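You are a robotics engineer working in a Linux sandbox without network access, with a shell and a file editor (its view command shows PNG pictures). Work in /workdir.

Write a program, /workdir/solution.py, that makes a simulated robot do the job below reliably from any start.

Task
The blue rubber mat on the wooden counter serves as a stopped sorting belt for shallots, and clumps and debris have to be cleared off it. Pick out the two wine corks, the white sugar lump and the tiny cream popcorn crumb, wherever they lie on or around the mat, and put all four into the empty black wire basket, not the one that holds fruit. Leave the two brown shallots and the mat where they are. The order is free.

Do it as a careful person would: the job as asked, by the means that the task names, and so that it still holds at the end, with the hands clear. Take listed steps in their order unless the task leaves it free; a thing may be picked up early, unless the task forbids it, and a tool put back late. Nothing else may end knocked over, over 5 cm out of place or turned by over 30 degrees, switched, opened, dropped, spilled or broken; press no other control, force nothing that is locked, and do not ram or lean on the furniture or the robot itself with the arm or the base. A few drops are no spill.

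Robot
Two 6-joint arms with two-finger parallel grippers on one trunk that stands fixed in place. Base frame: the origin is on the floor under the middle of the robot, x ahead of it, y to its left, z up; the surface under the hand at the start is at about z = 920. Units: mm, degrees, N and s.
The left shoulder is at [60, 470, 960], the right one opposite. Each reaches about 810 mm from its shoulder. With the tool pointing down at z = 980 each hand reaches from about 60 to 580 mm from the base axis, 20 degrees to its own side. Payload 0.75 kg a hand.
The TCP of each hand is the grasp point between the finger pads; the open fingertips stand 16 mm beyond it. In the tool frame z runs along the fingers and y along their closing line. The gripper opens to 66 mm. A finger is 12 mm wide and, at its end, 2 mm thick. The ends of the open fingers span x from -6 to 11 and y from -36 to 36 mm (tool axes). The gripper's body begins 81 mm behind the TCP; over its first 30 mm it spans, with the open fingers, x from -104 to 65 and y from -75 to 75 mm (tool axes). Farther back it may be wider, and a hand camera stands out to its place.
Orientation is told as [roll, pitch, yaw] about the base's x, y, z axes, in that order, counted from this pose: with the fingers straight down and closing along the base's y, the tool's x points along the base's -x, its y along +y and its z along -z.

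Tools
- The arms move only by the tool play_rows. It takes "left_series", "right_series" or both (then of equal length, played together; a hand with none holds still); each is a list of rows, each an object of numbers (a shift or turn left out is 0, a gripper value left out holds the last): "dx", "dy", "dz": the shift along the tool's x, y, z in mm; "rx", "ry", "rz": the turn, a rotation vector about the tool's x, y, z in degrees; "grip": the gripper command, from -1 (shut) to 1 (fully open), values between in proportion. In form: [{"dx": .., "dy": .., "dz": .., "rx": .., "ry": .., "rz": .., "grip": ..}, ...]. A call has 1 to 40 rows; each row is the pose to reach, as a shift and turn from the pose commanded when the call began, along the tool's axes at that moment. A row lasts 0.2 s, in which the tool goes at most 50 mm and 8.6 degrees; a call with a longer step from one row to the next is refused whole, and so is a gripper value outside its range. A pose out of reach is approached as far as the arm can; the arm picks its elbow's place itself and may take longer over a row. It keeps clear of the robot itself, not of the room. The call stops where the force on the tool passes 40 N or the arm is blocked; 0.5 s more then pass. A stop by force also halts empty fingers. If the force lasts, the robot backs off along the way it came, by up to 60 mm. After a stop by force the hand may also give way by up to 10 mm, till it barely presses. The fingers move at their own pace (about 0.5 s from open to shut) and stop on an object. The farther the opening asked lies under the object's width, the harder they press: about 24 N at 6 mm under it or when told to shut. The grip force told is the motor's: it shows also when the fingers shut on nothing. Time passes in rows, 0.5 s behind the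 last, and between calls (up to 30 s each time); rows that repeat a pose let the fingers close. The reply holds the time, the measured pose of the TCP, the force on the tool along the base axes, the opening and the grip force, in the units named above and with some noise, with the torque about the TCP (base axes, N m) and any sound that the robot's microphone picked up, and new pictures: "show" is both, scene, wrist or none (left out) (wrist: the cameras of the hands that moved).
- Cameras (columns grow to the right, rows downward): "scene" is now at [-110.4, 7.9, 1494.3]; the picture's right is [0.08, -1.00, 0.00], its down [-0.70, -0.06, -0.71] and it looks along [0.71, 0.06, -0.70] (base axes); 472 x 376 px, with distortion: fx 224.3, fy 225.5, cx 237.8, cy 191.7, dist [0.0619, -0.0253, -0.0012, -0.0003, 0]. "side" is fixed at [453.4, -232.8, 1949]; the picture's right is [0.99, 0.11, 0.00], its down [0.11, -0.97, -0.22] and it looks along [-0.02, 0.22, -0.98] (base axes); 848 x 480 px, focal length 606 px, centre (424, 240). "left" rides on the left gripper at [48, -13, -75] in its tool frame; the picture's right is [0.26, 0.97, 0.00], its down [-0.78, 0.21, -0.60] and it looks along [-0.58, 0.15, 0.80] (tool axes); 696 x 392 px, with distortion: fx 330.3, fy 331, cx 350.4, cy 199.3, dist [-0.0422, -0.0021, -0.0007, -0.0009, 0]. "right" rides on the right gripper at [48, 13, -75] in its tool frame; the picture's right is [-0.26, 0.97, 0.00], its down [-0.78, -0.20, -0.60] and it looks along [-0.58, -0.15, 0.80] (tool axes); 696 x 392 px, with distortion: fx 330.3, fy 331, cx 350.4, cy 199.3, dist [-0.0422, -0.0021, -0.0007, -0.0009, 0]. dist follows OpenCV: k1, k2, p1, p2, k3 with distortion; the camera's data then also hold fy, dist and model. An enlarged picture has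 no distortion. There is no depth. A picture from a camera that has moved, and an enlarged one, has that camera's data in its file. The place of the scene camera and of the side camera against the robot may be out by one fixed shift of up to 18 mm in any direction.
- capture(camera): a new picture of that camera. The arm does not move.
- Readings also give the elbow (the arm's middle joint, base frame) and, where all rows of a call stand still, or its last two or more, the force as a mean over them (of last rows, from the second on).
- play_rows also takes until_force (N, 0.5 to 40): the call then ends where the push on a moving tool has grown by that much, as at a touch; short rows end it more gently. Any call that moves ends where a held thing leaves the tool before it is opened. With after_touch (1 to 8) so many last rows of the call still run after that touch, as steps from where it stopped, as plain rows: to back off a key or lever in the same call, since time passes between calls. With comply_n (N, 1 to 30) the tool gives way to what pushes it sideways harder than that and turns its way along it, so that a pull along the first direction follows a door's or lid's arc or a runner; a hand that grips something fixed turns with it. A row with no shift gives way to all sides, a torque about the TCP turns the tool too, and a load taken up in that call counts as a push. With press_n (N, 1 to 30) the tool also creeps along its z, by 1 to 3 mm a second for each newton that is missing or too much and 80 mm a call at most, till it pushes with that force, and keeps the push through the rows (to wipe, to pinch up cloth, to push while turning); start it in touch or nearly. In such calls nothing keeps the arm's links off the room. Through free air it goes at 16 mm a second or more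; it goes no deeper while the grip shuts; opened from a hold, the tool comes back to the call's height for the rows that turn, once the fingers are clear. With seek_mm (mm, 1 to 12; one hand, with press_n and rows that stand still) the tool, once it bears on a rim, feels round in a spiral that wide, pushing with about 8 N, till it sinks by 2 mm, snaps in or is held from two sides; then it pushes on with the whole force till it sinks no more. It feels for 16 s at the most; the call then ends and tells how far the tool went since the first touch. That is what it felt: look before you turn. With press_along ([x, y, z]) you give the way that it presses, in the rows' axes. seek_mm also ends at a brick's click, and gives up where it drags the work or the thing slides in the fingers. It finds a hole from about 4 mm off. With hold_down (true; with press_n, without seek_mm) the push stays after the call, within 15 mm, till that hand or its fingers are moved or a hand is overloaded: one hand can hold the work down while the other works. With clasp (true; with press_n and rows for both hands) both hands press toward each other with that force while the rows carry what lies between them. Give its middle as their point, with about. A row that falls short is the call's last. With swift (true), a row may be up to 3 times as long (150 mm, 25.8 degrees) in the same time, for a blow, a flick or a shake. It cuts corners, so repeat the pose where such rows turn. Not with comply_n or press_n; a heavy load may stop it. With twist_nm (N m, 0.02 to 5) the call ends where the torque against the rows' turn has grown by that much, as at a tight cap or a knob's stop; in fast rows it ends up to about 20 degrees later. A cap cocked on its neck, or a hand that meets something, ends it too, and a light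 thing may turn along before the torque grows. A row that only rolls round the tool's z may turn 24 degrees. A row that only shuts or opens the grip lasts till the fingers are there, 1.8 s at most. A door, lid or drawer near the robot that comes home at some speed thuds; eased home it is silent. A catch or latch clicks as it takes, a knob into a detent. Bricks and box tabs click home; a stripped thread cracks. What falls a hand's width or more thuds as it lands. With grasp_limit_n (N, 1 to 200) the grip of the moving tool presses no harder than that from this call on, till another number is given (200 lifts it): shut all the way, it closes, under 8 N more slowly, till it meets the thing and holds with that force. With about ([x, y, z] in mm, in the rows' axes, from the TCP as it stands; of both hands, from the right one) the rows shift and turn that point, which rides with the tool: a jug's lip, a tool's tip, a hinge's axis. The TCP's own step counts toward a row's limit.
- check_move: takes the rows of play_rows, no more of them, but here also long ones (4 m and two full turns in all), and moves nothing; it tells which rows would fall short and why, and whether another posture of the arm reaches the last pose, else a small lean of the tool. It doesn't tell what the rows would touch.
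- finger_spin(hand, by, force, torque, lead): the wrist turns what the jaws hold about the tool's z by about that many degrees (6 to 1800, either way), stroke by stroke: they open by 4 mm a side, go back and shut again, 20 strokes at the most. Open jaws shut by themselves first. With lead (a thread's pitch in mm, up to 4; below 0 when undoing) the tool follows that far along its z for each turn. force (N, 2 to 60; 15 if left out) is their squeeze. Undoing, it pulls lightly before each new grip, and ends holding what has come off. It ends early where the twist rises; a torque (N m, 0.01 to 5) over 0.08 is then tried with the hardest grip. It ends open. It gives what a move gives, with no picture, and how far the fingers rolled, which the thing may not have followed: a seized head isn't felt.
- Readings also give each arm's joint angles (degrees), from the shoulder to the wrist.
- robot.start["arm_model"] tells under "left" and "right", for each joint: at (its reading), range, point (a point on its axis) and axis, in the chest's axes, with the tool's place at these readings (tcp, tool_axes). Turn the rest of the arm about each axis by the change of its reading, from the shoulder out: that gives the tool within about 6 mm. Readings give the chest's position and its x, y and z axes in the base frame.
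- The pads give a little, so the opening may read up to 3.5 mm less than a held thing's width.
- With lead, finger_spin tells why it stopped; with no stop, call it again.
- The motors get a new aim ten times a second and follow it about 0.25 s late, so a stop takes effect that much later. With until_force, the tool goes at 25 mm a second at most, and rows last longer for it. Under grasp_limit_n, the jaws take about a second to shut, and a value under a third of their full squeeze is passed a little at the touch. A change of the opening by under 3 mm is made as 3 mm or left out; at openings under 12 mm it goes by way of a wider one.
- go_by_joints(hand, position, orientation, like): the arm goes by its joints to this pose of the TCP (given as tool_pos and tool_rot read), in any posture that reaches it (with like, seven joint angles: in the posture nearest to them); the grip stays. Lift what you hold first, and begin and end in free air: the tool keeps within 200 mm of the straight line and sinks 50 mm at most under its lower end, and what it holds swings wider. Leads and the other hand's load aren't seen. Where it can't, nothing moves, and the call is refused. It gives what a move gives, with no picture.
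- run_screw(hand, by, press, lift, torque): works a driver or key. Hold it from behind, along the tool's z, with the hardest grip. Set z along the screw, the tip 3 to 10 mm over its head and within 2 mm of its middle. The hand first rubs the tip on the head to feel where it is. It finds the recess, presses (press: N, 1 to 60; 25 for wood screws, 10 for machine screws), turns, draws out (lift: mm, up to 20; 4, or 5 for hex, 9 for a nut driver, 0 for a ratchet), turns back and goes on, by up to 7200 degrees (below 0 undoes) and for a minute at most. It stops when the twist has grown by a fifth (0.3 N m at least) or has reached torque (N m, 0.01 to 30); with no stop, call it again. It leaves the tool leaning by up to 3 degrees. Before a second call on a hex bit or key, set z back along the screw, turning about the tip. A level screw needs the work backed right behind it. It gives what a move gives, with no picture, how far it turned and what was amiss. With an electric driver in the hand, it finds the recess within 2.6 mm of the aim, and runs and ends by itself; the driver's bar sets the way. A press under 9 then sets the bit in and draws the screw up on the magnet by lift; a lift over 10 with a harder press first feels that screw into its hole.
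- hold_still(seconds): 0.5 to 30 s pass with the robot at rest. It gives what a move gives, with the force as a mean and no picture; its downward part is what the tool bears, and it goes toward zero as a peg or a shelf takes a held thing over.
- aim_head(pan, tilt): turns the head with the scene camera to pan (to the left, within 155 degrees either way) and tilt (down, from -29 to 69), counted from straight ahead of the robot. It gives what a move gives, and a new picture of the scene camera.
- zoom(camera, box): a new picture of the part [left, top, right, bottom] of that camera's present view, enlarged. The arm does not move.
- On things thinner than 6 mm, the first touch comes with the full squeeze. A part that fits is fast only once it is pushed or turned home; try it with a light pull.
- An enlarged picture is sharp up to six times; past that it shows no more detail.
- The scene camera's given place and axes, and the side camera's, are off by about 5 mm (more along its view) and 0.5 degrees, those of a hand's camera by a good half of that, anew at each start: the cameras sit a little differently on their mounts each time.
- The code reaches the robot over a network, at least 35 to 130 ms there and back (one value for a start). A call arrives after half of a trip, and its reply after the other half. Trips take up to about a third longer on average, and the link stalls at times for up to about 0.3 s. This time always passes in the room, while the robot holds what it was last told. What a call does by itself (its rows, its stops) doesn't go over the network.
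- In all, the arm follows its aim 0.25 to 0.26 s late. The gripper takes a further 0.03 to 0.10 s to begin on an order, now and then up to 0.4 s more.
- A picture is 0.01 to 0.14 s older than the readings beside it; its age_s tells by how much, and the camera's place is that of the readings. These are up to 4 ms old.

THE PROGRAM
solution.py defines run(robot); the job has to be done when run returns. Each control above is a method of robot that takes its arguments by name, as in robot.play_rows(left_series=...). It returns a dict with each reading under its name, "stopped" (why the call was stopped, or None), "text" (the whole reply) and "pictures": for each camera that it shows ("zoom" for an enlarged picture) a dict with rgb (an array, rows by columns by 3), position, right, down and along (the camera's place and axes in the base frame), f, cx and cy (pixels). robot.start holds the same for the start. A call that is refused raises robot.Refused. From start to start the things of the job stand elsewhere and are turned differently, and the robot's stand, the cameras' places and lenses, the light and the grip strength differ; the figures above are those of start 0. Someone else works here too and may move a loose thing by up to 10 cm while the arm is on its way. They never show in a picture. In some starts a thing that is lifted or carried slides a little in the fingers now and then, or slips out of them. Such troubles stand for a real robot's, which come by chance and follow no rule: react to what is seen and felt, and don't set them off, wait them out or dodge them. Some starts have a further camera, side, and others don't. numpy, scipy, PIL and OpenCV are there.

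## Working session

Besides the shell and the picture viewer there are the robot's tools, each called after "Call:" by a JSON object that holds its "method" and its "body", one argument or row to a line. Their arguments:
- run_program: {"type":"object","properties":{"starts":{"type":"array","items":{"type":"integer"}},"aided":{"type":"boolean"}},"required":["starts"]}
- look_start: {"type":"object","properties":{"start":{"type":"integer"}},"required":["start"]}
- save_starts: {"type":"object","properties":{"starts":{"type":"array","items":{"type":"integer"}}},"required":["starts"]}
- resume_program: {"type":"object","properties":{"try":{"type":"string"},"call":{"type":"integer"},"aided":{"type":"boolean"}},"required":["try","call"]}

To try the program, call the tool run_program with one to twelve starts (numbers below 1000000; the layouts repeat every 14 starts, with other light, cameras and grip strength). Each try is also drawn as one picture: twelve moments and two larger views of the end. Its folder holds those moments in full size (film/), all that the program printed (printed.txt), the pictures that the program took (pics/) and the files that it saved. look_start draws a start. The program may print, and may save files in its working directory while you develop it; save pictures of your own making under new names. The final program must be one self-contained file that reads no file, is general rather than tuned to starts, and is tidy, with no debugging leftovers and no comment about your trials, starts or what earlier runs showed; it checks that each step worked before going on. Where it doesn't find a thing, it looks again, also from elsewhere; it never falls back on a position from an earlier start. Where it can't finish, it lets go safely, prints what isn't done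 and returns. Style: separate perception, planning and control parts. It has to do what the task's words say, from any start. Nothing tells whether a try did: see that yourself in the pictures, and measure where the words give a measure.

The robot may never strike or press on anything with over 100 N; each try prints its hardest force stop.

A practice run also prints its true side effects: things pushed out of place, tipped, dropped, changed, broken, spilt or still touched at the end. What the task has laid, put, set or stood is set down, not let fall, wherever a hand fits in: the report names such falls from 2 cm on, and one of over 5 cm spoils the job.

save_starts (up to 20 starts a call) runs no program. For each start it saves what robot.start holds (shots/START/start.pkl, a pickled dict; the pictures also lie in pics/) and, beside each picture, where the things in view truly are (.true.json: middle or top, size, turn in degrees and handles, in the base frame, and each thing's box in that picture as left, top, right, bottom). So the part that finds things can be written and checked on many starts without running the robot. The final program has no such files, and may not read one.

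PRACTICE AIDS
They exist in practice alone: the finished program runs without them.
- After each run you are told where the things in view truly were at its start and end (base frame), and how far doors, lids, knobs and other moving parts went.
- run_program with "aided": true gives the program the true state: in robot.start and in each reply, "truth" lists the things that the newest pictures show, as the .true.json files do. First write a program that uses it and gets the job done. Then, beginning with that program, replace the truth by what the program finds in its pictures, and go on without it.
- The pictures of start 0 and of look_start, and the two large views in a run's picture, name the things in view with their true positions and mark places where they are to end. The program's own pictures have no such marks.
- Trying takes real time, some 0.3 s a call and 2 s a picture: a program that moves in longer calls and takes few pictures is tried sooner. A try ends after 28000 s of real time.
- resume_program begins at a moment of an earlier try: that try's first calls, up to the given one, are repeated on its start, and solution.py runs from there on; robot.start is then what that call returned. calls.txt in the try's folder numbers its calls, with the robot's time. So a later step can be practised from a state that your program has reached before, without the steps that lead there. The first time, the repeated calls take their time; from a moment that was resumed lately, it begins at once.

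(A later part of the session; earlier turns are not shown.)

View /workdir/dev/view/m.png

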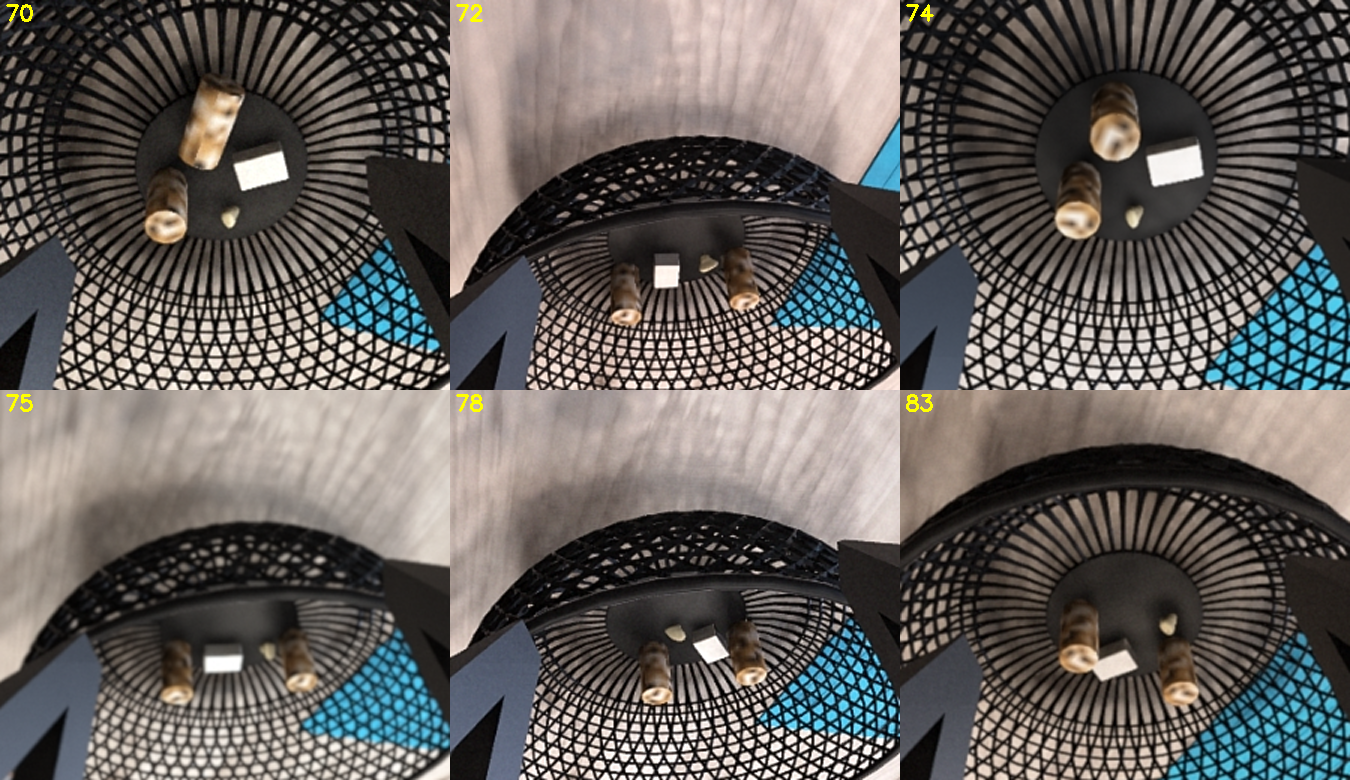

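```bash
cd /workdir; ls; wc -l parts/*.py; cat build.sh; grep -v follow runs/017_start70/log.txt | head -150
```

```text
build.sh
dev
parts
pics
runs
shots
solution.py
start0
view
  288 parts/a_geometry.py
  602 parts/b_perception.py
  354 parts/c_planning.py
  143 parts/d_control.py
  322 parts/e_task.py
   10 parts/x_search.py
   73 parts/y_grip.py
    7 parts/y_t1.py
   51 parts/y_wood.py
  132 parts/z_dev.py
 1982 total
#!/bin/bash
# build.sh [dev [extra]|final]: final.py from the parts; solution.py = final.py (+ dev tail)
cd /workdir; cat parts/[a-e]_*.py > dev/final.py
if [ "$1" = dev ]; then cat dev/final.py parts/z_dev.py $2 > solution.py; elif [ "$1" = final ]; then cp dev/final.py solution.py; fi
[  5    3.8] find_work Mat(centre=array([409.3, 174.5]), yaw=np.float64(0.176042662509897)) basket [ 499.3 -126.5] fruit [ 517.2 -436.2] head [ 0.   0.  -8.4  0.1 -0.  -0. ]
[  7    3.8] found Counte popco(358,98 y0 s0.84) cork(321,129 y0 s0.93) cork(560,147 y0 s0.87) sugar(376,190 y138 s0.90) shall(330,276 y81 s0.81) shall(533,281 y90 s0.90)
[  7    3.8] survey MAP popco(358,98 y0 s0.84) cork(321,129 y0 s0.93) cork(560,147 y0 s0.87) sugar(376,190 y138 s0.90) shall(330,276 y81 s0.81) shall(533,281 y90 s0.90) | stored 
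[ 25   34.3] found Counte popco(356,97 y0 s0.81) cork(319,128 y0 s0.94) cork(561,147 y0 s0.87) sugar(374,189 y138 s0.94) shall(331,277 y84 s0.93)
[ 25   34.3] found Counte shall(533,280 y96 s0.84) shall(330,277 y81 s0.86)
[ 25   34.3] found Counte popco(356,97 y0 s0.76) cork(559,145 y0 s0.87) shall(533,281 y96 s0.92)
[ 25   34.3] found Counte cork(560,147 y0 s0.78) shall(533,281 y99 s0.90)
[ 25   34.3] found Counte cork(320,128 y0 s0.95) sugar(375,190 y138 s0.91) shall(329,274 y81 s0.77) popco(357,97 y0 s0.84)
[ 25   34.3] found Counte sugar(375,189 y138 s0.94)
[ 25   34.3] calibrate left [  0.9  -0.3   0.9  -2.6  -1.4  -2.3 -13.    0.3   2.8  -0.   -0.2  -1.1   2.5   0.6  -0.3  -0.1  -0. ] good 6/6
[ 44   65.8] found Counte cork(560,149 y0 s0.82) shall(533,280 y90 s0.87) cork(320,130 y0 s0.90) popco(358,98 y0 s0.84) sugar(376,190 y138 s0.86) shall(329,273 y93 s0.74)
[ 44   65.8] found Counte cork(560,148 y0 s0.81) cork(321,130 y0 s0.87) popco(357,98 y0 s0.84) shall(329,273 y93 s0.75)
[ 44   65.8] found Counte sugar(375,191 y135 s0.90) cork(561,149 y0 s0.82) cork(320,129 y0 s0.90) shall(329,274 y90 s0.75) shall(534,284 y96 s0.74)
[ 44   65.8] found Counte sugar(375,190 y138 s0.89) cork(561,149 y0 s0.84) shall(330,273 y93 s0.73) shall(534,281 y87 s0.88)
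[ 44   65.8] found Counte sugar(374,191 y138 s0.89) cork(561,150 y0 s0.88) shall(533,280 y84 s0.87) shall(331,273 y84 s0.71)
[ 44   65.8] found Counte popco(357,97 y0 s0.84) cork(320,129 y0 s0.93) cork(560,148 y0 s0.83) shall(329,272 y93 s0.79)
[ 44   65.8] calibrate right [  0.8   0.2  -0.5  -1.4  -2.1  -0.5 -16.9  -2.2  -0.5  -0.   -0.1   1.    2.8  -2.2   0.1  -0.    0. ] good 6/6
[ 47   73.0] found Counte sugar(376,190 y138 s0.90) shall(533,281 y90 s0.90) popco(358,98 y0 s0.84) cork(321,129 y0 s0.93) cork(560,147 y0 s0.86) shall(330,277 y84 s0.80)
[ 47   73.0] survey MAP sugar(376,190 y138 s0.90) shall(533,281 y90 s0.90) popco(358,98 y0 s0.84) cork(321,129 y0 s0.93) cork(560,147 y0 s0.86) shall(330,277 y84 s0.80) | stored 
[ 47   73.0] next_transfer taker None cost 1.6 diff 0.8
[ 47   73.0] >line_up right popco(358,98 y0 s0.84) yaw 82 lean 32 open 35 bend 40 cost 0.8
[ 49   78.8] sight_basket [ 500.3 -126.5] 0.45 from [ 499.3 -126.5]
[ 52   82.3] found Counte sugar(375,192 y141 s0.90) popco(357,99 y0 s0.88) cork(320,131 y0 s0.87) cork*(569,155 y33 s0.57)
[ 53   83.9] REACH right popco(357,99 y0 s0.88) yaw 82 lean 32 open 36 bend 40 cost 0.8 tcp [356.5  94.1 944.8]
[ 55   88.1] approach right err [0.3 0.7 0.1] joints [ 0.   0.  -0.  -0.1 -0.3  0.1] force [-15.6, -23.2, -4.2]
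[ 56   90.7] grip right (0, 5) width 14.4 force 4.6
[ 57   92.5] grip right (np.float64(36.03189628794211),) width 36.6 force 0.1
[ 58   94.8] PRINT Setback: no sure hold of the popcorn crumb, with the fingers 14 mm apart.
[ 61  100.0] found Counte shall(533,281 y90 s0.90) cork(560,147 y0 s0.86) shall(330,276 y81 s0.81) sugar(376,189 y141 s0.90) popco(359,98 y0 s0.84) cork*(327,216 y87 s0.90)
[ 61  100.0] survey MAP shall(533,281 y90 s0.90) cork(560,147 y0 s0.86) shall(330,276 y81 s0.81) sugar(376,189 y141 s0.90) popco(359,98 y0 s0.84) cork*(327,216 y87 s0.90) | stored 
[ 61  100.0] next_transfer taker None cost 1.9 diff 1.1
[ 61  100.0] >line_up right popco(359,98 y0 s0.84) yaw 38 lean 33 open 37 bend 40 cost 1.1
[ 63  106.1] sight_basket [ 500.3 -126.5] 0.42 from [ 499.3 -126.5]
[ 66  109.5] found Counte popco(358,97 y0 s0.83) cork*(327,217 y87 s0.90) shall(330,276 y87 s0.70) cork*(554,290 y60 s0.66)
[ 67  111.7] REACH right popco(358,97 y0 s0.83) yaw 38 lean 33 open 37 bend 40 cost 1.1 tcp [354.4  94.4 944.8]
[ 74  122.0] approach right err [0.6 1.6 2.7] joints [ 0.1  0.1 -0.5 -0.3  0.   0.5] force [-6.6, -16.0, 0.1]
[ 75  125.0] grip right (0, 5) width 9.2 force 7.0
[ 75  125.0] lift upright
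[ 80  133.1] REACH right popco(522,-108 y1 s0.83) yaw 39 lean 31 open 22 bend 61 cost 0.8 tcp [ 518.6 -110.8  945.9]
[ 82  138.1] approach right err [ 0.3 -0.9  2. ] joints [-0.2 -0.2  0.1  0.4  0.  -0.3] force [3.4, 3.6, 8.9]
[ 83  139.5] grip right (22.2,) width 22.2 force 0.0
[ 88  148.9] found Basket popco(523,-111 y1 s0.88)
[ 88  148.9] see_basket STORED popco(523,-111 y1 s0.88)
[ 91  152.6] found Counte shall(533,281 y90 s0.90) cork(560,147 y0 s0.87) sugar(376,189 y141 s0.90) cork*(327,216 y87 s0.90) shall(330,276 y81 s0.81)
[ 91  152.6] survey MAP shall(533,281 y90 s0.90) cork(560,147 y0 s0.87) sugar(376,189 y141 s0.90) cork*(327,216 y87 s0.90) shall(330,276 y81 s0.81) | stored popco(523,-111 y1 s0.88)
[ 91  152.6] next_transfer taker right cost 6.4 diff 0.3
[ 91  152.6] >line_up left sugar(376,189 y141 s0.90) yaw -39 lean 17 open 44 bend 90 cost 0.0
[ 96  161.1] found Counte cork(561,146 y0 s0.79) sugar(375,189 y138 s0.94) shall(536,293 y12 s0.59)
[ 97  162.7] REACH left sugar(375,189 y138 s0.94) yaw -40 lean 17 open 45 bend 90 cost 0.1 tcp [374.2 189.9 944.5]
[101  169.3] approach left err [-0.9  0.9  0.3] joints [ 0.1 -0.  -0.1 -0.1  0.5  0. ] force [6.6, -6.5, -3.9]
[102  172.2] grip left (0, 12) width 17.4 force 9.9
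[102  172.2] lift upright
[107  178.8] REACH left sugar(288,52 y117 s0.94) yaw -61 lean 17 open 30 bend 79 cost 0.0 tcp [287.2  52.8 945.5]
[109  182.5] approach left err [0.5 1.4 0.1] joints [ 0.2 -0.1  0.1 -0.1  0.1  0.3] force [1.1, -4.9, 5.0]
[110  183.9] grip left (30.4,) width 30.3 force 0.1
[114  190.7] found Counte shall(533,281 y90 s0.90) cork*(327,216 y87 s0.90) shall(330,276 y81 s0.81) cork(560,147 y0 s0.86) sugar(291,53 y120 s0.93)
[114  190.7] survey MAP shall(533,281 y90 s0.90) cork*(327,216 y87 s0.90) shall(330,276 y81 s0.81) cork(560,147 y0 s0.86) sugar(291,53 y120 s0.93) | stored popco(523,-111 y1 s0.88)
[114  190.7] next_transfer taker None cost 1.4 diff 0.3
[114  190.7] >line_up right sugar(291,53 y120 s0.93) yaw 31 lean 19 open 53 bend 44 cost 0.3
[116  196.7] sight_basket [ 500.3 -127.5] 0.10 from [ 499.3 -126.5]
[119  200.2] found Counte sugar(290,53 y117 s0.94)
[120  201.5] REACH right sugar(290,53 y117 s0.94) yaw 29 lean 19 open 53 bend 42 cost 0.4 tcp [289.1  52.9 944.5]
[123  206.9] approach right err [-0.9 -0.  -1. ] joints [ 0.1  0.1  0.1 -0.1  0.   0. ] force [0.9, 4.7, 5.4]
[124  210.1] grip right (0, 12) width 26.3 force 9.9
[124  210.1] lift upright
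[129  218.1] REACH right sugar(483,-109 y127 s0.94) yaw 39 lean 18 open 39 bend 53 cost 1.1 tcp [ 482.  -109.1  945.7]
[133  225.5] approach right err [ 0.9 -0.3  0.3] joints [-0.1  0.  -0.1  0.1 -0.1 -0.1] force [-18.3, -13.6, -4.6]
[134  228.0] grip right (39.3,) width 39.2 force 0.1
[139  236.8] found Basket popco(523,-110 y1 s0.83) sugar(485,-108 y127 s0.78)
[139  236.8] see_basket STORED popco(523,-110 y1 s0.83) sugar(485,-108 y127 s0.78)
[142  240.6] found Counte shall(533,281 y90 s0.90) cork*(327,216 y87 s0.90) shall(330,276 y81 s0.81) cork(560,147 y0 s0.86)
[142  240.6] survey MAP shall(533,281 y90 s0.90) cork*(327,216 y87 s0.90) shall(330,276 y81 s0.81) cork(560,147 y0 s0.86) | stored popco(523,-110 y1 s0.83) sugar(485,-108 y127 s0.78)
[142  240.6] next_transfer taker right cost 5.3 diff 0.0
[142  240.6] >line_up left cork(560,147 y0 s0.86) yaw -32 lean 21 open 48 bend 41 cost 0.0
[147  249.5] found Counte cork(559,147 y0 s0.92)
[148  250.7] REACH left cork(559,147 y0 s0.92) yaw -32 lean 21 open 48 bend 42 cost 0.0 tcp [557.3 147.6 958.3]
[150  255.1] approach left err [1.  0.5 1.3] joints [ 0.1 -0.  -0.1 -0.1 -0.   0.1] force [-18.0, 10.8, -3.8]
[151  257.8] grip left (0, 14) width 21.1 force 12.4
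[151  257.8] lift upright
[156  265.4] REACH left cork(288,52 y149 s0.92) yaw -63 lean 21 open 34 bend 82 cost 0.1 tcp [287.   53.6 959.3]
[158  268.8] approach left err [ 1.4 -0.1  0.4] joints [ 0.   0.  -0.1  0.3 -0.2 -0.1] force [0.2, 1.2, 7.7]
[159  270.2] grip left (34.1,) width 34.0 force 0.1
[163  276.7] found Counte shall(533,281 y90 s0.90) cork*(327,216 y87 s0.90) shall(330,276 y81 s0.81) cork(290,54 y149 s0.93)
[163  276.7] survey MAP shall(533,281 y90 s0.90) cork*(327,216 y87 s0.90) shall(330,276 y81 s0.81) cork(290,54 y149 s0.93) | stored popco(523,-110 y1 s0.83) sugar(485,-108 y127 s0.78)
[163  276.7] next_transfer taker None cost 0.3 diff 0.0
[163  276.7] >line_up right cork(290,54 y149 s0.93) yaw 66 lean 18 open 48 bend 47 cost 0.0
[165  283.0] sight_basket [ 500.3 -127.5] 0.18 from [ 499.3 -126.5]
[168  286.4] found Counte shall(532,278 y84 s0.75) cork*(328,218 y84 s0.86) cork(289,54 y149 s0.95)
[169  287.9] REACH right cork(289,54 y149 s0.95) yaw 66 lean 18 open 48 bend 47 cost 0.0 tcp [288.4  53.1 958.4]
[171  292.2] approach right err [2. 1. 1.] joints [-0.1  0.2 -0.5 -0.1  0.1 -0.2] force [-9.1, -17.8, -2.4]
[172  294.8] grip right (0, 14) width 21.1 force 12.0
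[172  294.8] lift upright
[177  303.3] REACH right cork(517,-151 y119 s0.95) yaw 37 lean 19 open 34 bend 52 cost 0.3 tcp [ 516.  -151.8  959.4]
[180  309.6] approach right err [0.9 0.4 0.1] joints [ 0.   0.1 -0.1 -0.2 -0.2  0. ] force [8.9, 3.2, 12.4]
[181  311.0] grip right (34.1,) width 34.0 force 0.0
[186  320.1] found Basket popco(522,-110 y1 s0.83) sugar(487,-107 y124 s0.79) cork(519,-152 y119 s0.87)
[186  320.1] see_basket STORED cork(519,-152 y119 s0.87) popco(522,-110 y1 s0.83) sugar(487,-107 y124 s0.79)
[189  323.9] found Counte shall(331,277 y81 s0.80) shall(533,281 y90 s0.90) cork*(327,216 y87 s0.90)
[189  323.9] survey MAP shall(331,277 y81 s0.80) shall(533,281 y90 s0.90) cork*(327,216 y87 s0.90) | stored cork(519,-152 y119 s0.87) popco(522,-110 y1 s0.83) sugar(487,-107 y124 s0.79)
[189  323.9] next_transfer taker right cost 10.4 diff 1.2
[189  323.9] >line_up left cork*(327,216 y87 s0.90) yaw -92 lean 7 open 48 bend 85 cost 0.5
[194  333.3] found Counte cork*(327,214 y87 s0.90)
[195  334.5] REACH left cork*(327,214 y87 s0.90) yaw -92 lean 7 open 48 bend 85 cost 0.5 tcp [326.9 212.2 948.3]
[197  338.7] approach left err [-1.   0.  -1.7] joints [ 0.   0.1  0.2 -0.3 -0.   0.2] force [-1.1, 0.8, 5.1]
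[198  341.3] grip left (0, 14) width 21.1 force 11.6
[198  341.3] lift upright
[203  347.9] REACH left cork*(288,52 y121 s0.90) yaw -59 lean 7 open 34 bend 67 cost 0.1 tcp [288.6  50.3 949.4]
[205  351.5] approach left err [-0.2  0.6 -2.5] joints [ 0.   0.2  0.1  0.   0.  -0.1] force [1.8, -5.1, 6.6]
[206  352.9] grip left (34.1,) width 34.0 force 0.0
[210  359.7] found Counte shall(331,277 y81 s0.82) shall(533,281 y90 s0.90) cork*(288,53 y121 s0.91)
[210  359.7] survey MAP shall(331,277 y81 s0.82) shall(533,281 y90 s0.90) cork*(288,53 y121 s0.91) | stored cork(519,-152 y119 s0.87) popco(522,-110 y1 s0.83) sugar(487,-107 y124 s0.79)
[210  359.7] next_transfer taker None cost 5.3 diff 0.9
[210  359.7] >line_up right cork*(288,53 y121 s0.91) yaw 120 lean 24 open 48 bend 37 cost 0.9
[212  366.4] sight_basket [ 500.3 -126.5] 0.34 from [ 499.3 -126.5]
[215  369.8] found Counte cork*(286,54 y121 s0.91)
[216  371.0] REACH right cork*(286,54 y121 s0.91) yaw 119 lean 24 open 49 bend 38 cost 0.8 tcp [287.6  52.1 948.2]
[218  375.2] approach right err [ 0.8 -0.2 -1.4] joints [-0.1  0.3 -0.3  0.2  0.3 -0.2] force [-4.7, -7.9, 0.8]
[219  377.8] grip right (0, 14) width 21.1 force 12.3
[219  377.8] lift upright
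[224  388.3] REACH right cork*(470,-146 y4 s0.91) yaw 3 lean 11 open 34 bend 52 cost 4.4 tcp [ 470.5 -146.4  953.9]
[229  396.9] approach right err [-0.4  0.1  0. ] joints [ 0.   0.2 -0.4  0.1  0.5 -0. ] force [-17.2, -12.2, -4.2]
[230  399.2] grip right (34.1,) width 34.0 force 0.1
[235  408.1] found Basket cork(519,-152 y119 s0.85) popco(523,-111 y1 s0.86) sugar(485,-108 y127 s0.78) cork*(469,-146 y4 s0.83)
[235  408.1] see_basket STORED popco(523,-111 y1 s0.86) cork(519,-152 y119 s0.85) cork*(469,-146 y4 s0.83) sugar(485,-108 y127 s0.78)
[238  411.9] found Counte shall(331,277 y81 s0.82) shall(533,281 y90 s0.90)
[238  411.9] survey MAP shall(331,277 y81 s0.82) shall(533,281 y90 s0.90) | stored popco(523,-111 y1 s0.86) cork(519,-152 y119 s0.85) cork*(469,-146 y4 s0.83) sugar(485,-108 y127 s0.78)
[238  411.9] PRINT Done: both corks, the sugar lump and the popcorn crumb are in the basket.
```

```bash
cd /workdir; cat parts/a_geometry.py parts/b_perception.py | head -520
```

```text
"""Clear two corks, a sugar lump and a popcorn crumb off the mat into the empty wire basket.

The mat's known square is the common reference: the head camera and both arms are calibrated
against its edges, and all places are kept in that frame. What the hand at the basket cannot
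reach, the other hand sets down for it on the mat. Units are mm, degrees and N.
"""
from collections import Counter
from contextlib import contextmanager
from dataclasses import dataclass, replace
from functools import partial
from itertools import product

import cv2
import numpy as np
from scipy import ndimage
from scipy.spatial.distance import cdist
from scipy.spatial.transform import Rotation


class Trouble(Exception):
    """A step did not work; the message says which."""


# ======================================================================================
# Models: the things, the arms and the gripper
# ======================================================================================

COUNTER_Z = 920.0
MAT_Z = 923.0
MAT_HALF = 180.0
BASKET_FLOOR_Z = 923.0
BASKET_FLOOR_RADIUS = 50.0
BASKET_WALL = np.array([[68, 926], [90, 935], [110, 953], [125, 981], [131, 1005], [134, 1027.0]])  # radius, z
RIM_RADIUS, RIM_Z = BASKET_WALL[-1]
FRUIT_BASKET_RADIUS, FRUIT_BASKET_TOP = 175.0, 1058.0
WANTED = Counter({"cork": 2, "sugar lump": 1, "popcorn crumb": 1})

HANDS = ("left", "right")
SHOULDER = {"left": np.array([60.0, 470.0, 960.0]), "right": np.array([60.0, -470.0, 960.0])}
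JOINT_SIGNS = {"left": np.array([-1, 1, 1, -1, 1, -1]), "right": np.ones(6)}
ELBOW_OFFSET = np.array([60.0, 0.0, 300.0])
UPPER_ARM, FOREARM, WRIST_TO_TCP = np.linalg.norm(ELBOW_OFFSET), 300.0, 199.7
STRAIGHT_ELBOW = np.degrees(np.arctan2(ELBOW_OFFSET[0], ELBOW_OFFSET[2]))
STRETCHED_ELBOW = STRAIGHT_ELBOW + 32  # below this, the joints' friction alone can read as a hard push
JOINT_LIMITS = np.array([[-120, -95, STRAIGHT_ELBOW + 19, -100, 15, -160], [120, 66, 165, 100, 121, 160]])
POINTING_DOWN = np.diag([-1.0, 1.0, -1.0])
FULL_OPENING = 66.0
FINGER_PROFILE = np.array([[-24, 2, -40], [-2, 2, 16], [9, 2, 16], [27, 2, -40.0]])
PADS = np.array([3.5, 0, 14])  # the point between the pads, which are at the very ends of the fingers
FINGER_OUTLINE = np.array([[15.5, 13.6, -16], [8.9, 0.1, 16.7], [-1.1, -0.3, 15.8], [-12.1, 2.6, -16]])


def turn(axis, degrees):
    """Rotation matrices about x (0), y (1) or z (2), for an angle or an array of angles."""
    angle = np.radians(degrees)
    i, j = (axis + 1) % 3, (axis + 2) % 3
    matrix = np.zeros(np.shape(angle) + (3, 3))
    matrix[..., axis, axis] = 1
    matrix[..., i, i] = matrix[..., j, j] = np.cos(angle)
    matrix[..., j, i], matrix[..., i, j] = np.sin(angle), -np.sin(angle)
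    return matrix


def rotation(vector):
    return Rotation.from_rotvec(vector, degrees=True).as_matrix()


def rotation_vector(matrix):
    return Rotation.from_matrix(matrix).as_rotvec(degrees=True)


def apply(matrix, vector):
    return (matrix @ np.asarray(vector, float)[..., None])[..., 0]


def transposed(matrix):
    return np.swapaxes(matrix, -1, -2)


def length(vector):
    return np.linalg.norm(vector, axis=-1)


def at_height(xy, z):
    xy = np.asarray(xy, float)
    return np.concatenate([xy, np.broadcast_to(z, xy.shape[:-1])[..., None]], -1)


def heading(degrees):
    return turn(2, degrees)[..., :2, 0]


def circle(radius, count=24):
    return radius * heading(np.arange(count) * 360 / count)


def bearing(hand, xy):
    """The direction in which a place lies from a shoulder."""
    away = np.asarray(xy)[..., :2] - SHOULDER[hand][:2]
    return np.degrees(np.arctan2(away[..., 1], away[..., 0]))


def tool_axes(yaw, lean):
    """A tool with a level closing line whose fingers lean from straight down towards the yaw."""
    return turn(2, yaw) @ turn(1, -np.asarray(lean)) @ POINTING_DOWN


@dataclass(frozen=True, eq=False)
class Shape:
    """One way in which one kind of thing can rest, in a frame on the surface under its middle."""
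    kind: str
    points: np.ndarray  # their convex hull is the thing
    balls: np.ndarray  # x, y, z and radius of balls that fill it
    faces: tuple  # directions along which it can be pinched; none for a round thing
    usual: bool = True

    @property
    def height(self):
        return self.points[:, 2].max()


def cylinder_points(radius, height):
    return np.vstack([at_height(circle(radius), z) for z in (0, height)])


def block(kind, size, usual):
    corners = np.array(list(product((-0.5, 0.5), (-0.5, 0.5), (0, 1)))) * size
    balls = np.c_[(corners + [0, 0, size[2] / 2]) / 2, np.full(8, 7.0)]
    return Shape(kind, corners, balls, (0, 90), usual)


def egg(kind, size, faces):
    rings = [at_height(circle(np.cos(a), 16), np.sin(a) + 1) for a in np.linspace(-1.4, 1.4, 9)]
    reach = (size[0] - size[1]) / 2
    balls = [[x, 0, size[2] / 2, size[1] / 2 + 1] for x in np.unique([-reach, 0, reach])]
    return Shape(kind, np.vstack(rings) * size / 2, np.array(balls), faces)


SHAPES = (
    Shape("cork", cylinder_points(11, 42), np.array([[0, 0, z, 12.5] for z in (10, 22, 34)]), ()),
    Shape("cork", cylinder_points(11, 42)[:, ::-1] + [-21, 0, 11],
          np.array([[x, 0, 11, 12.5] for x in (-12, 0, 12)]), (90,), False),
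    block("sugar lump", (27, 18, 12), True),
    block("sugar lump", (27, 12, 18), False),
    block("sugar lump", (18, 12, 27), False),
    egg("popcorn crumb", (11, 11, 11), ()),
    egg("shallot", (60, 32, 29), (90,)),
)


@dataclass(eq=False)
class Thing:
    shape: Shape
    foot: np.ndarray  # the point under its middle
    yaw: float = 0.0
    score: float = 0.0  # how well it matched its picture

    @property
    def kind(self):
        return self.shape.kind

    @property
    def middle(self):
        return self.foot + [0, 0, self.shape.height / 2]

    @property
    def points(self):
        return self.foot + self.shape.points @ turn(2, self.yaw).T

    @property
    def balls(self):
        balls = self.shape.balls
        return np.c_[self.foot + balls[:, :3] @ turn(2, self.yaw).T, balls[:, 3]]


@dataclass
class Mat:
    centre: np.ndarray
    yaw: float

    def inset(self, xy):
        """How far places lie inside the nearest edge; negative off the mat."""
        local = (np.asarray(xy)[..., :2] - self.centre) @ turn(2, self.yaw)[:2, :2]
        return MAT_HALF - np.abs(local).max(-1)

    def surface_z(self, xy):
        return np.where(self.inset(xy) > 0, MAT_Z, COUNTER_Z)

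    @property
    def normals(self):
        return heading(self.yaw + 90 * np.arange(4))

    def corners(self, margin=0.0):
        outward = self.normals + np.roll(self.normals, 1, 0)
        return at_height(self.centre + (MAT_HALF + margin) * outward, MAT_Z)


def basket_ground_z(centre, xy):
    """The height at which a small thing rests in the wire basket."""
    return BASKET_FLOOR_Z + 0.35 * np.maximum(length(xy[..., :2] - centre) + 8 - BASKET_FLOOR_RADIUS, 0)


class Kinematics:
    """One arm's geometry. Its errors are six joint offsets, a shift and a tilt of the shoulder."""

    def __init__(self, hand, errors=np.zeros(11)):
        self.hand = hand
        self.offsets = errors[:6]
        self.shoulder = SHOULDER[hand] + errors[6:9]
        self.base = rotation([errors[9], errors[10], 0])

    def chain(self, joints):
        """Elbow, wrist, TCP and tool axes, for joint angles of any batch shape."""
        q = np.moveaxis(joints + self.offsets, -1, 0)
        upper = self.base @ turn(2, q[0]) @ turn(1, q[1])
        fore = upper @ turn(1, q[2])
        axes = fore @ turn(2, q[3]) @ turn(1, q[4]) @ turn(2, q[5])
        elbow = self.shoulder + upper @ ELBOW_OFFSET
        wrist = elbow + FOREARM * fore[..., 2]
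        return elbow, wrist, wrist + WRIST_TO_TCP * axes[..., 2], axes

    def pose(self, joints):
        return self.chain(joints)[2:]

    def joints(self, place, axes):
        """Elbow-up joint angles for tool poses; a pose out of reach gives a straight elbow."""
        wrist = (place - WRIST_TO_TCP * axes[..., 2] - self.shoulder) @ self.base
        x, y, z = np.moveaxis(wrist, -1, 0)
        cosine = (length(wrist) ** 2 - UPPER_ARM ** 2 - FOREARM ** 2) / (2 * UPPER_ARM * FOREARM)
        bend = np.arccos(np.clip(cosine, -1, 1))
        slope = np.arctan2(np.hypot(x, y), z) - np.arctan2(FOREARM * np.sin(bend), UPPER_ARM + FOREARM * np.cos(bend))
        waist, slope, bend = np.degrees([np.arctan2(y, x), slope, bend])
        rest = transposed(self.base @ turn(2, waist) @ turn(1, slope + bend)) @ axes
        roll, pitch, spin = np.degrees([np.arctan2(rest[..., 1, 2], rest[..., 0, 2]),
                                        np.arccos(np.clip(rest[..., 2, 2], -1, 1)),
                                        np.arctan2(rest[..., 2, 1], -rest[..., 2, 0])])
        return np.stack([waist, slope - STRAIGHT_ELBOW, bend + STRAIGHT_ELBOW, roll, pitch, spin], -1) - self.offsets

    def outlines(self, joints):
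        """For the upper arm, the forearm and three parts of the gripper, points whose hull covers it."""
        elbow, wrist, tcp, axes = self.chain(joints)
        fingers = np.c_[both_fingers(FINGER_BALLS[:, :3], FULL_OPENING), np.tile(FINGER_BALLS[:, 3], 2)]
        body = BODY_BALLS[self.hand]
        parts = [np.array([[*self.shoulder, 60], [*elbow, 65]]), np.array([[*elbow, 45], [*wrist, 45]])]
        parts += [np.c_[tcp + balls[:, :3] @ axes.T, balls[:, 3] + 5] for balls in (fingers, body[:-3], body[-3:])]
        corners = np.vstack([np.eye(3), -np.eye(3), list(product((-0.6, 0.6), repeat=3))])
        return [(balls[:, None, :3] + balls[:, None, 3:] * corners).reshape(-1, 3) for balls in parts]

    def subdivide(self, path, step, angle):
        """The joint path with points added, so that no step of the tool is longer or turns more."""
        places, axes = self.pose(np.asarray(path))
        turns = length(rotation_vector(transposed(axes[:-1]) @ axes[1:]))
        counts = np.ceil(np.maximum(length(np.diff(places, axis=0)) / step, turns / angle) + 1e-9).astype(int)
        pieces = [np.linspace(a, b, n + 1)[1:] for a, b, n in zip(path[:-1], path[1:], counts)]
        return np.vstack([path[0]] + pieces)


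def within_limits(joints):
    return np.all((joints >= JOINT_LIMITS[0]) & (joints <= JOINT_LIMITS[1]), -1)


def finger_balls():
    """Balls that fill the finger on the +y side, with y counted from its pad."""
    balls = []
    for z in (15, 10, 4, -4, -14, -26, -40, -55, -68):
        back = min(16 - z, 70)
        radius, half_width = min(1 + 0.165 * back, 13), 5.5 + 0.33 * back
        for side in (-1, 0, 1):
            balls.append([3.5 - 0.03 * back + side * (half_width - radius), 0.07 * back + radius, z, radius])
    return np.array(balls)


def body_balls(hand):
    """Balls that fill the gripper's rail, its camera, its counterpiece and the wrist."""
    camera_y = -15 if hand == "left" else 15
    return np.array([[1, y, -92, 21] for y in range(-58, 59, 29)]
                    + [[20, 0, -93, 19], [-18, 0, -93, 19], [57, camera_y, -84, 16], [45, camera_y, -108, 18]]
                    + [[-84, 0, -123, 33], [-48, 0, -130, 24]] + [[0, 0, z, 34] for z in (-130, -165, -200)], float)


FINGER_BALLS = finger_balls()
BODY_BALLS = {hand: body_balls(hand) for hand in HANDS}


def both_fingers(points, opening):
    """Points given for one finger, on both fingers at these openings, in the tool frame."""
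    one = points + np.multiply.outer(np.asarray(opening) / 2, [[0, 1, 0]])
    return np.concatenate([one, one * [1, -1, 1]], -2)


# ======================================================================================
# Perception
# ======================================================================================

@dataclass
class View:
    """An undistorted picture and the pose of its camera (axes: right, down, along)."""
    rgb: np.ndarray
    lens: np.ndarray
    place: np.ndarray
    axes: np.ndarray

    @classmethod
    def of(cls, picture):
        lens = np.array([[picture["f"], 0, picture["cx"]],
                         [0, picture.get("fy", picture["f"]), picture["cy"]], [0, 0, 1.0]])
        rgb = np.ascontiguousarray(picture["rgb"], np.uint8)
        if picture.get("dist") is not None:
            rgb = cv2.undistort(rgb, lens, np.array(picture["dist"], float))
        u, _, v = np.linalg.svd(np.column_stack([picture[key] for key in ("right", "down", "along")]))
        return cls(rgb, lens, np.array(picture["position"], float), u @ v)

    @property
    def size(self):
        return np.array(self.rgb.shape[1::-1])

    def project(self, points):
        image = (points - self.place) @ self.axes @ self.lens.T
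        return image[..., :2] / np.maximum(image[..., 2:], 1e-3)

    def rays(self, pixels):
        return at_height(pixels, 1.0) @ np.linalg.inv(self.lens).T

    def cast(self, points, z):
        """Where the lines of sight through points meet the level plane at z."""
        return meet_plane(self.place, points - self.place, z)

    def flatten(self, grid, z, hidden=()):
        """The picture laid onto a level plane, and where that plane is in view, past the hulls of hidden outlines."""
        pixels = np.clip(self.project(at_height(grid.places, z)), -9, 9999).astype(np.float32)
        clear = np.pad(np.ones(self.size[::-1] - 6, np.uint8), 3)
        for outline in hidden:
            clear[hull_mask(self.project(outline), clear.shape, 4)] = 0
        return (cv2.remap(self.rgb.astype(np.float32), pixels, None, cv2.INTER_LINEAR),
                cv2.remap(clear, pixels, None, cv2.INTER_NEAREST) > 0)


def meet_plane(origin, directions, z):
    return origin[..., :2] + directions[..., :2] * (z - origin[..., 2:]) / np.minimum(directions[..., 2:], -1e-3)


class Grid:
    """A raster of level places round a centre, with columns along x and rows along y."""

    def __init__(self, centre, half, step=1.0):
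        ticks = np.arange(-half, half + step / 2, step)
        self.origin, self.step = np.asarray(centre, float) - half, step
        self.places = centre + np.stack(np.meshgrid(ticks, ticks), -1)


def disc(radius):
    return cv2.getStructuringElement(cv2.MORPH_ELLIPSE, (2 * int(round(radius)) + 1,) * 2)


def grown(mask, radius):
    return cv2.dilate(mask.astype(np.uint8), disc(radius)) > 0


def hull_mask(pixels, shape, margin=0.0):
    mask = np.zeros(shape, np.uint8)
    corners = cv2.convexHull(np.round(np.clip(pixels, -4000, 4000) * 16).astype(np.int32))
    cv2.fillConvexPoly(mask, corners, 1, shift=4)
    return grown(mask, margin)


def hull_area(pixels):
    return cv2.contourArea(cv2.convexHull(pixels.astype(np.float32)))


def sample(image, pixels):
    return ndimage.map_coordinates(image, [pixels[..., 1], pixels[..., 0]], order=1, mode="nearest")


def blueness(rgb):
    return (rgb[..., 1] + rgb[..., 2]) / 2 - rgb[..., 0]


def mat_mask(rgb):
    return blueness(rgb) > np.maximum(35, 0.3 * rgb.mean(-1))


# ---- Calibration against the mat's edges ----

def mat_edge_rays(view):
    """Rays to the straight stretches of the border between blue rubber and something lighter."""
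    smooth = cv2.GaussianBlur(view.rgb.astype(np.float32), (0, 0), 0.8)
    blue, light = blueness(smooth), smooth.mean(-1)
    contours, _ = cv2.findContours(mat_mask(smooth).astype(np.uint8), cv2.RETR_EXTERNAL, cv2.CHAIN_APPROX_NONE)
    found = [np.zeros((0, 2))]
    for contour in (c[:, 0].astype(float) for c in contours if cv2.contourArea(c) > 600):
        stretches = contour[(np.arange(0, len(contour), 6)[:, None] + np.arange(-10, 11)) % len(contour)]
        middle, along = stretches.mean(1), stretches[:, -1] - stretches[:, 0]
        outward = along[:, ::-1] * [-1, 1] / (length(along)[:, None] + 1e-9)
        good = np.abs(((stretches - middle[:, None]) * outward[:, None]).sum(-1)).max(1) < 1.3
        good &= np.all((middle > 8) & (middle < view.size - 9), -1)
        across = middle[:, None] + np.linspace(-6, 6, 49)[:, None] * outward[:, None]
        profile, shade = sample(blue, across), sample(light, across)
        inner, outer = profile[:, :6].mean(1, keepdims=True), profile[:, -6:].mean(1, keepdims=True)
        good &= (inner[:, 0] > 35) & (outer[:, 0] < 5) & (shade[:, -6:].mean(1) > 0.65 * shade[:, :6].mean(1))
        offset = np.clip((profile - outer) / (inner - outer + 1e-6), 0, 1).sum(1) / 4 - 6.125
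        found.append((middle + offset[:, None] * outward)[good])
    return view.rays(np.vstack(found))


def edge_misfit(place, axes, rays, mat, sides):
    """The angles by which rays miss their sides of the mat, in thousandths of a radian."""
    normals = mat.normals[sides]
    planes = np.cross(at_height(mat.centre + MAT_HALF * normals, MAT_Z) - place,
                      at_height(normals[:, ::-1] * [-1, 1], 0))
    sight = apply(axes, rays)
    return 1000 * (planes * sight).sum(-1) / length(planes) / length(sight)


def fit_to_mat(situation, rays, guess, prior, spread):
    """Robust least squares for the values with which situation(values) puts the rays on the mat's edges.

    situation gives the camera place and axes for the rays, and the mat. Returns the values and
    which rays fit them.
    """
    values = np.array(guess, float)
    for gate, scale in ((70, 40), (70, 20), (40, 10), (25, 5), (12, 3), (6, 2), (4, 1.5), (4, 1.5)):
        place, axes, mat = situation(values)
        spots = meet_plane(place, apply(axes, rays), MAT_Z)
        sides = ((spots - mat.centre) @ mat.normals.T).argmax(-1)

        def misfit(trial):
            trial_place, trial_axes, trial_mat = situation(trial)
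            return edge_misfit(trial_place, trial_axes, rays, trial_mat, sides)

        errors = misfit(values)
        slopes = np.column_stack([(misfit(values + 1e-3 * unit) - errors) * 1e3 for unit in np.eye(len(values))])
        weights = (np.abs(mat.inset(spots)) < gate) / (1 + (errors / scale) ** 2) / (2 * scale) ** 2
        values -= np.linalg.solve(slopes.T @ (weights[:, None] * slopes) + np.diag(spread ** -2.0),
                                  slopes.T @ (weights * errors) + (values - prior) / spread ** 2)
    return values, (np.abs(errors) < 4) & (weights > 0)


def find_mat(view):
    """The mat, roughly, if a picture shows the whole of it."""
    count, labels, stats, _ = cv2.connectedComponentsWithStats(mat_mask(view.rgb.astype(np.float32)).astype(np.uint8))
    for label in 1 + np.argsort(-stats[1:count, cv2.CC_STAT_AREA])[:4]:
        pixels = np.argwhere(labels == label)[:, ::-1]
        spots = meet_plane(view.place, apply(view.axes, view.rays(pixels)), MAT_Z)
        centre, sides, yaw = cv2.minAreaRect(spots.astype(np.float32))
        if np.abs(np.array(sides) / (2 * MAT_HALF) - 1).max() < 0.15:
            return Mat(np.array(centre), (yaw + 45) % 90 - 45)
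    return None


class HeadCalibration:
    """The shift and turn that put the head camera's pictures into the mat's frame."""

    def __init__(self):
        self.values = np.zeros(6)

    def correct(self, view, values=None):
        values = self.values if values is None else values
        return replace(view, place=view.place + values[:3], axes=rotation(values[3:6]) @ view.axes)

    def fit(self, view, mat, camera_too):
        """The mat as fitted to an uncorrected picture, or None if too little of it fits."""
        def situation(values):
            fitted = self.correct(view, values)
            return fitted.place, fitted.axes, Mat(values[6:8], values[8])

        guess = np.r_[self.values, mat.centre, mat.yaw]
        spread = np.r_[np.repeat([10, 0.5], 3) * (1 if camera_too else 1e-4), 100, 100, 20]
        values, fits = fit_to_mat(situation, mat_edge_rays(view), guess, guess, spread)
        if fits.sum() < 45:
            return None
        self.values = values[:6]
        return situation(values)[2]


class HandCalibration:
    """The errors of one arm and of its camera's mount, as learnt from that camera's pictures."""
    SPREAD = np.r_[1, 1, 1, 3, 3, 3, 12, 12, 12, 0.4, 0.4, 3, 3, 3, 0.3, 0.3, 0.3]
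    MOUNT_SHIFT = slice(11, 14)

    def __init__(self, hand, view, joints):
        self.hand = hand
        self.values, self.prior, self.spread = np.zeros(17), np.zeros(17), self.SPREAD.copy()
        self.sightings = []
        place, axes = Kinematics(hand).pose(joints)
        self.on_tool = replace(view, place=(view.place - place) @ axes, axes=axes.T @ view.axes)

    @property
    def kinematics(self):
        return Kinematics(self.hand, self.values)

    def joints_at(self, view):
        """The joint readings at which an uncorrected picture was taken."""
        axes = view.axes @ self.on_tool.axes.T
        return Kinematics(self.hand).joints(view.place - axes @ self.on_tool.place, axes)

    def camera_pose(self, joints, values):
        place, axes = Kinematics(self.hand, values).pose(joints)
        return (place + axes @ (self.on_tool.place + values[self.MOUNT_SHIFT]),
                axes @ rotation(values[14:]) @ self.on_tool.axes)

    def correct(self, view):
        place, axes = self.camera_pose(self.joints_at(view), self.values)
        return replace(view, place=place, axes=axes)

    def finger_outlines(self, view, opening):
        """For each finger, points whose hull covers it in an uncorrected picture."""
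        tips, sides = FINGER_OUTLINE[[1, 2]], FINGER_OUTLINE[[0, 3]]
        section = np.array([[x, y, sides[0, 2]] for x in sides[:, 0] for y in sides[:, 1]])
        corners = np.repeat(tips, 2, 0)
        points = np.vstack([tips, corners + 2.3 * (section - corners)])
        place, axes = self.kinematics.pose(self.joints_at(view))
        return np.split(place + both_fingers(points, opening) @ axes.T, 2)

    def fit_mount(self, views):
        """Find the camera's shift on its mount from the dark outline of the fully open fingers."""
        light = np.log(np.mean([view.rgb.max(-1) for view in views], 0) + 25)
        light = cv2.GaussianBlur(light, (0, 0), 0.8)
        ends = both_fingers(FINGER_OUTLINE, FULL_OPENING)
        edges = [(ends[i], ends[i + 1]) for i in range(3)] + [(ends[i + 1], ends[i]) for i in range(4, 7)]
        points = np.vstack([np.linspace(a, b, 3 + int(length(b - a) / 3))[1:-1] for a, b in edges])
```

```bash
cd /workdir; sed -n 1,400p runs/017_start70/calls.txt | sed -n 48,64p | cut -c1-220; ls runs/017_start70/ runs/017_start70/pics | head -80; cat runs/017_start70/printed.txt | head; sed -n '/^\[ 5[2-9]/p' runs/017_start70/log.txt
```

```text
48 78.9 s zoom
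49 81.1 s play_rows
50 82.3 s hold_still
51 82.4 s capture
52 83.9 s play_rows
53 86.7 s play_rows
54 88.1 s play_rows
55 90.7 s play_rows
56 92.5 s play_rows
57 94.8 s play_rows
58 100.0 s play_rows
59 100.1 s zoom
60 100.4 s zoom
61 106.1 s play_rows
62 106.1 s zoom
63 108.3 s play_rows
64 109.5 s hold_still
runs/017_start70/:
calls.txt
film
film.png
log.pkl
log.txt
pics
printed.txt
seen.pkl
solution.py

runs/017_start70/pics:
000_left.json
000_left.png
000_right.json
000_right.png
000_scene.json
000_scene.png
000_side.json
000_side.png
002_scene.json
002_scene.png
003_zoom.json
003_zoom.png
004_zoom.json
004_zoom.png
005_zoom.json
005_zoom.png
006_zoom.json
006_zoom.png
010_left.json
010_left.png
014_left.json
014_left.png
018_left.json
018_left.png
021_left.json
021_left.png
025_left.json
025_left.png
029_left.json
029_left.png
035_right.json
035_right.png
038_right.json
038_right.png
042_right.json
042_right.png
045_right.json
045_right.png
049_right.json
049_right.png
053_right.json
053_right.png
056_zoom.json
056_zoom.png
057_zoom.json
057_zoom.png
060_zoom.json
060_zoom.png
063_right.json
063_right.png
074_zoom.json
074_zoom.png
075_zoom.json
075_zoom.png
078_zoom.json
078_zoom.png
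081_right.json
081_right.png
096_zoom.json
096_zoom.png
099_zoom.json
099_zoom.png
106_zoom.json
106_zoom.png
108_right.json
108_right.png
111_zoom.json
111_zoom.png
[58] Setback: no sure hold of the popcorn crumb, with the fingers 14 mm apart.
[238] Done: both corks, the sugar lump and the popcorn crumb are in the basket.
cpu 28 s, robot time 412 s, calls 238
[ 52   82.3] found Counte sugar(375,192 y141 s0.90) popco(357,99 y0 s0.88) cork(320,131 y0 s0.87) cork*(569,155 y33 s0.57)
[ 53   83.9] follow right to [ 366.1   49.2 1006. ] err [-0.5 -1.2 -1.2] F [-4.7, -7.2, -8.3] w 35.1
[ 53   83.9] REACH right popco(357,99 y0 s0.88) yaw 82 lean 32 open 36 bend 40 cost 0.8 tcp [356.5  94.1 944.8]
[ 54   86.7] follow right to [372.   85.9 947.2] err [-1.1 -0.6 -1.7] F [-12.3, -20.5, -1.7] w 35.1
[ 55   88.1] follow right to [372.5  88.8 942.7] err [0.3 0.7 0.1] F [-15.6, -23.2, -4.2] w 35.1
[ 55   88.1] approach right err [0.3 0.7 0.1] joints [ 0.   0.  -0.  -0.1 -0.3  0.1] force [-15.6, -23.2, -4.2]
[ 56   90.7] grip right (0, 5) width 14.4 force 4.6
[ 57   92.5] grip right (np.float64(36.03189628794211),) width 36.6 force 0.1
[ 58   94.8] follow right to [ 366.1   49.2 1006. ] err [-1.1 -0.6 -6.4] F [15.3, 22.3, 1.7] w 36.6
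[ 58   94.8] PRINT Setback: no sure hold of the popcorn crumb, with the fingers 14 mm apart.
[ 59  100.0] follow right to [ 260. -470. 1160.] err [-1.6 -1.5 -1.5] F [6.5, 0.8, 6.0] w 36.6
```

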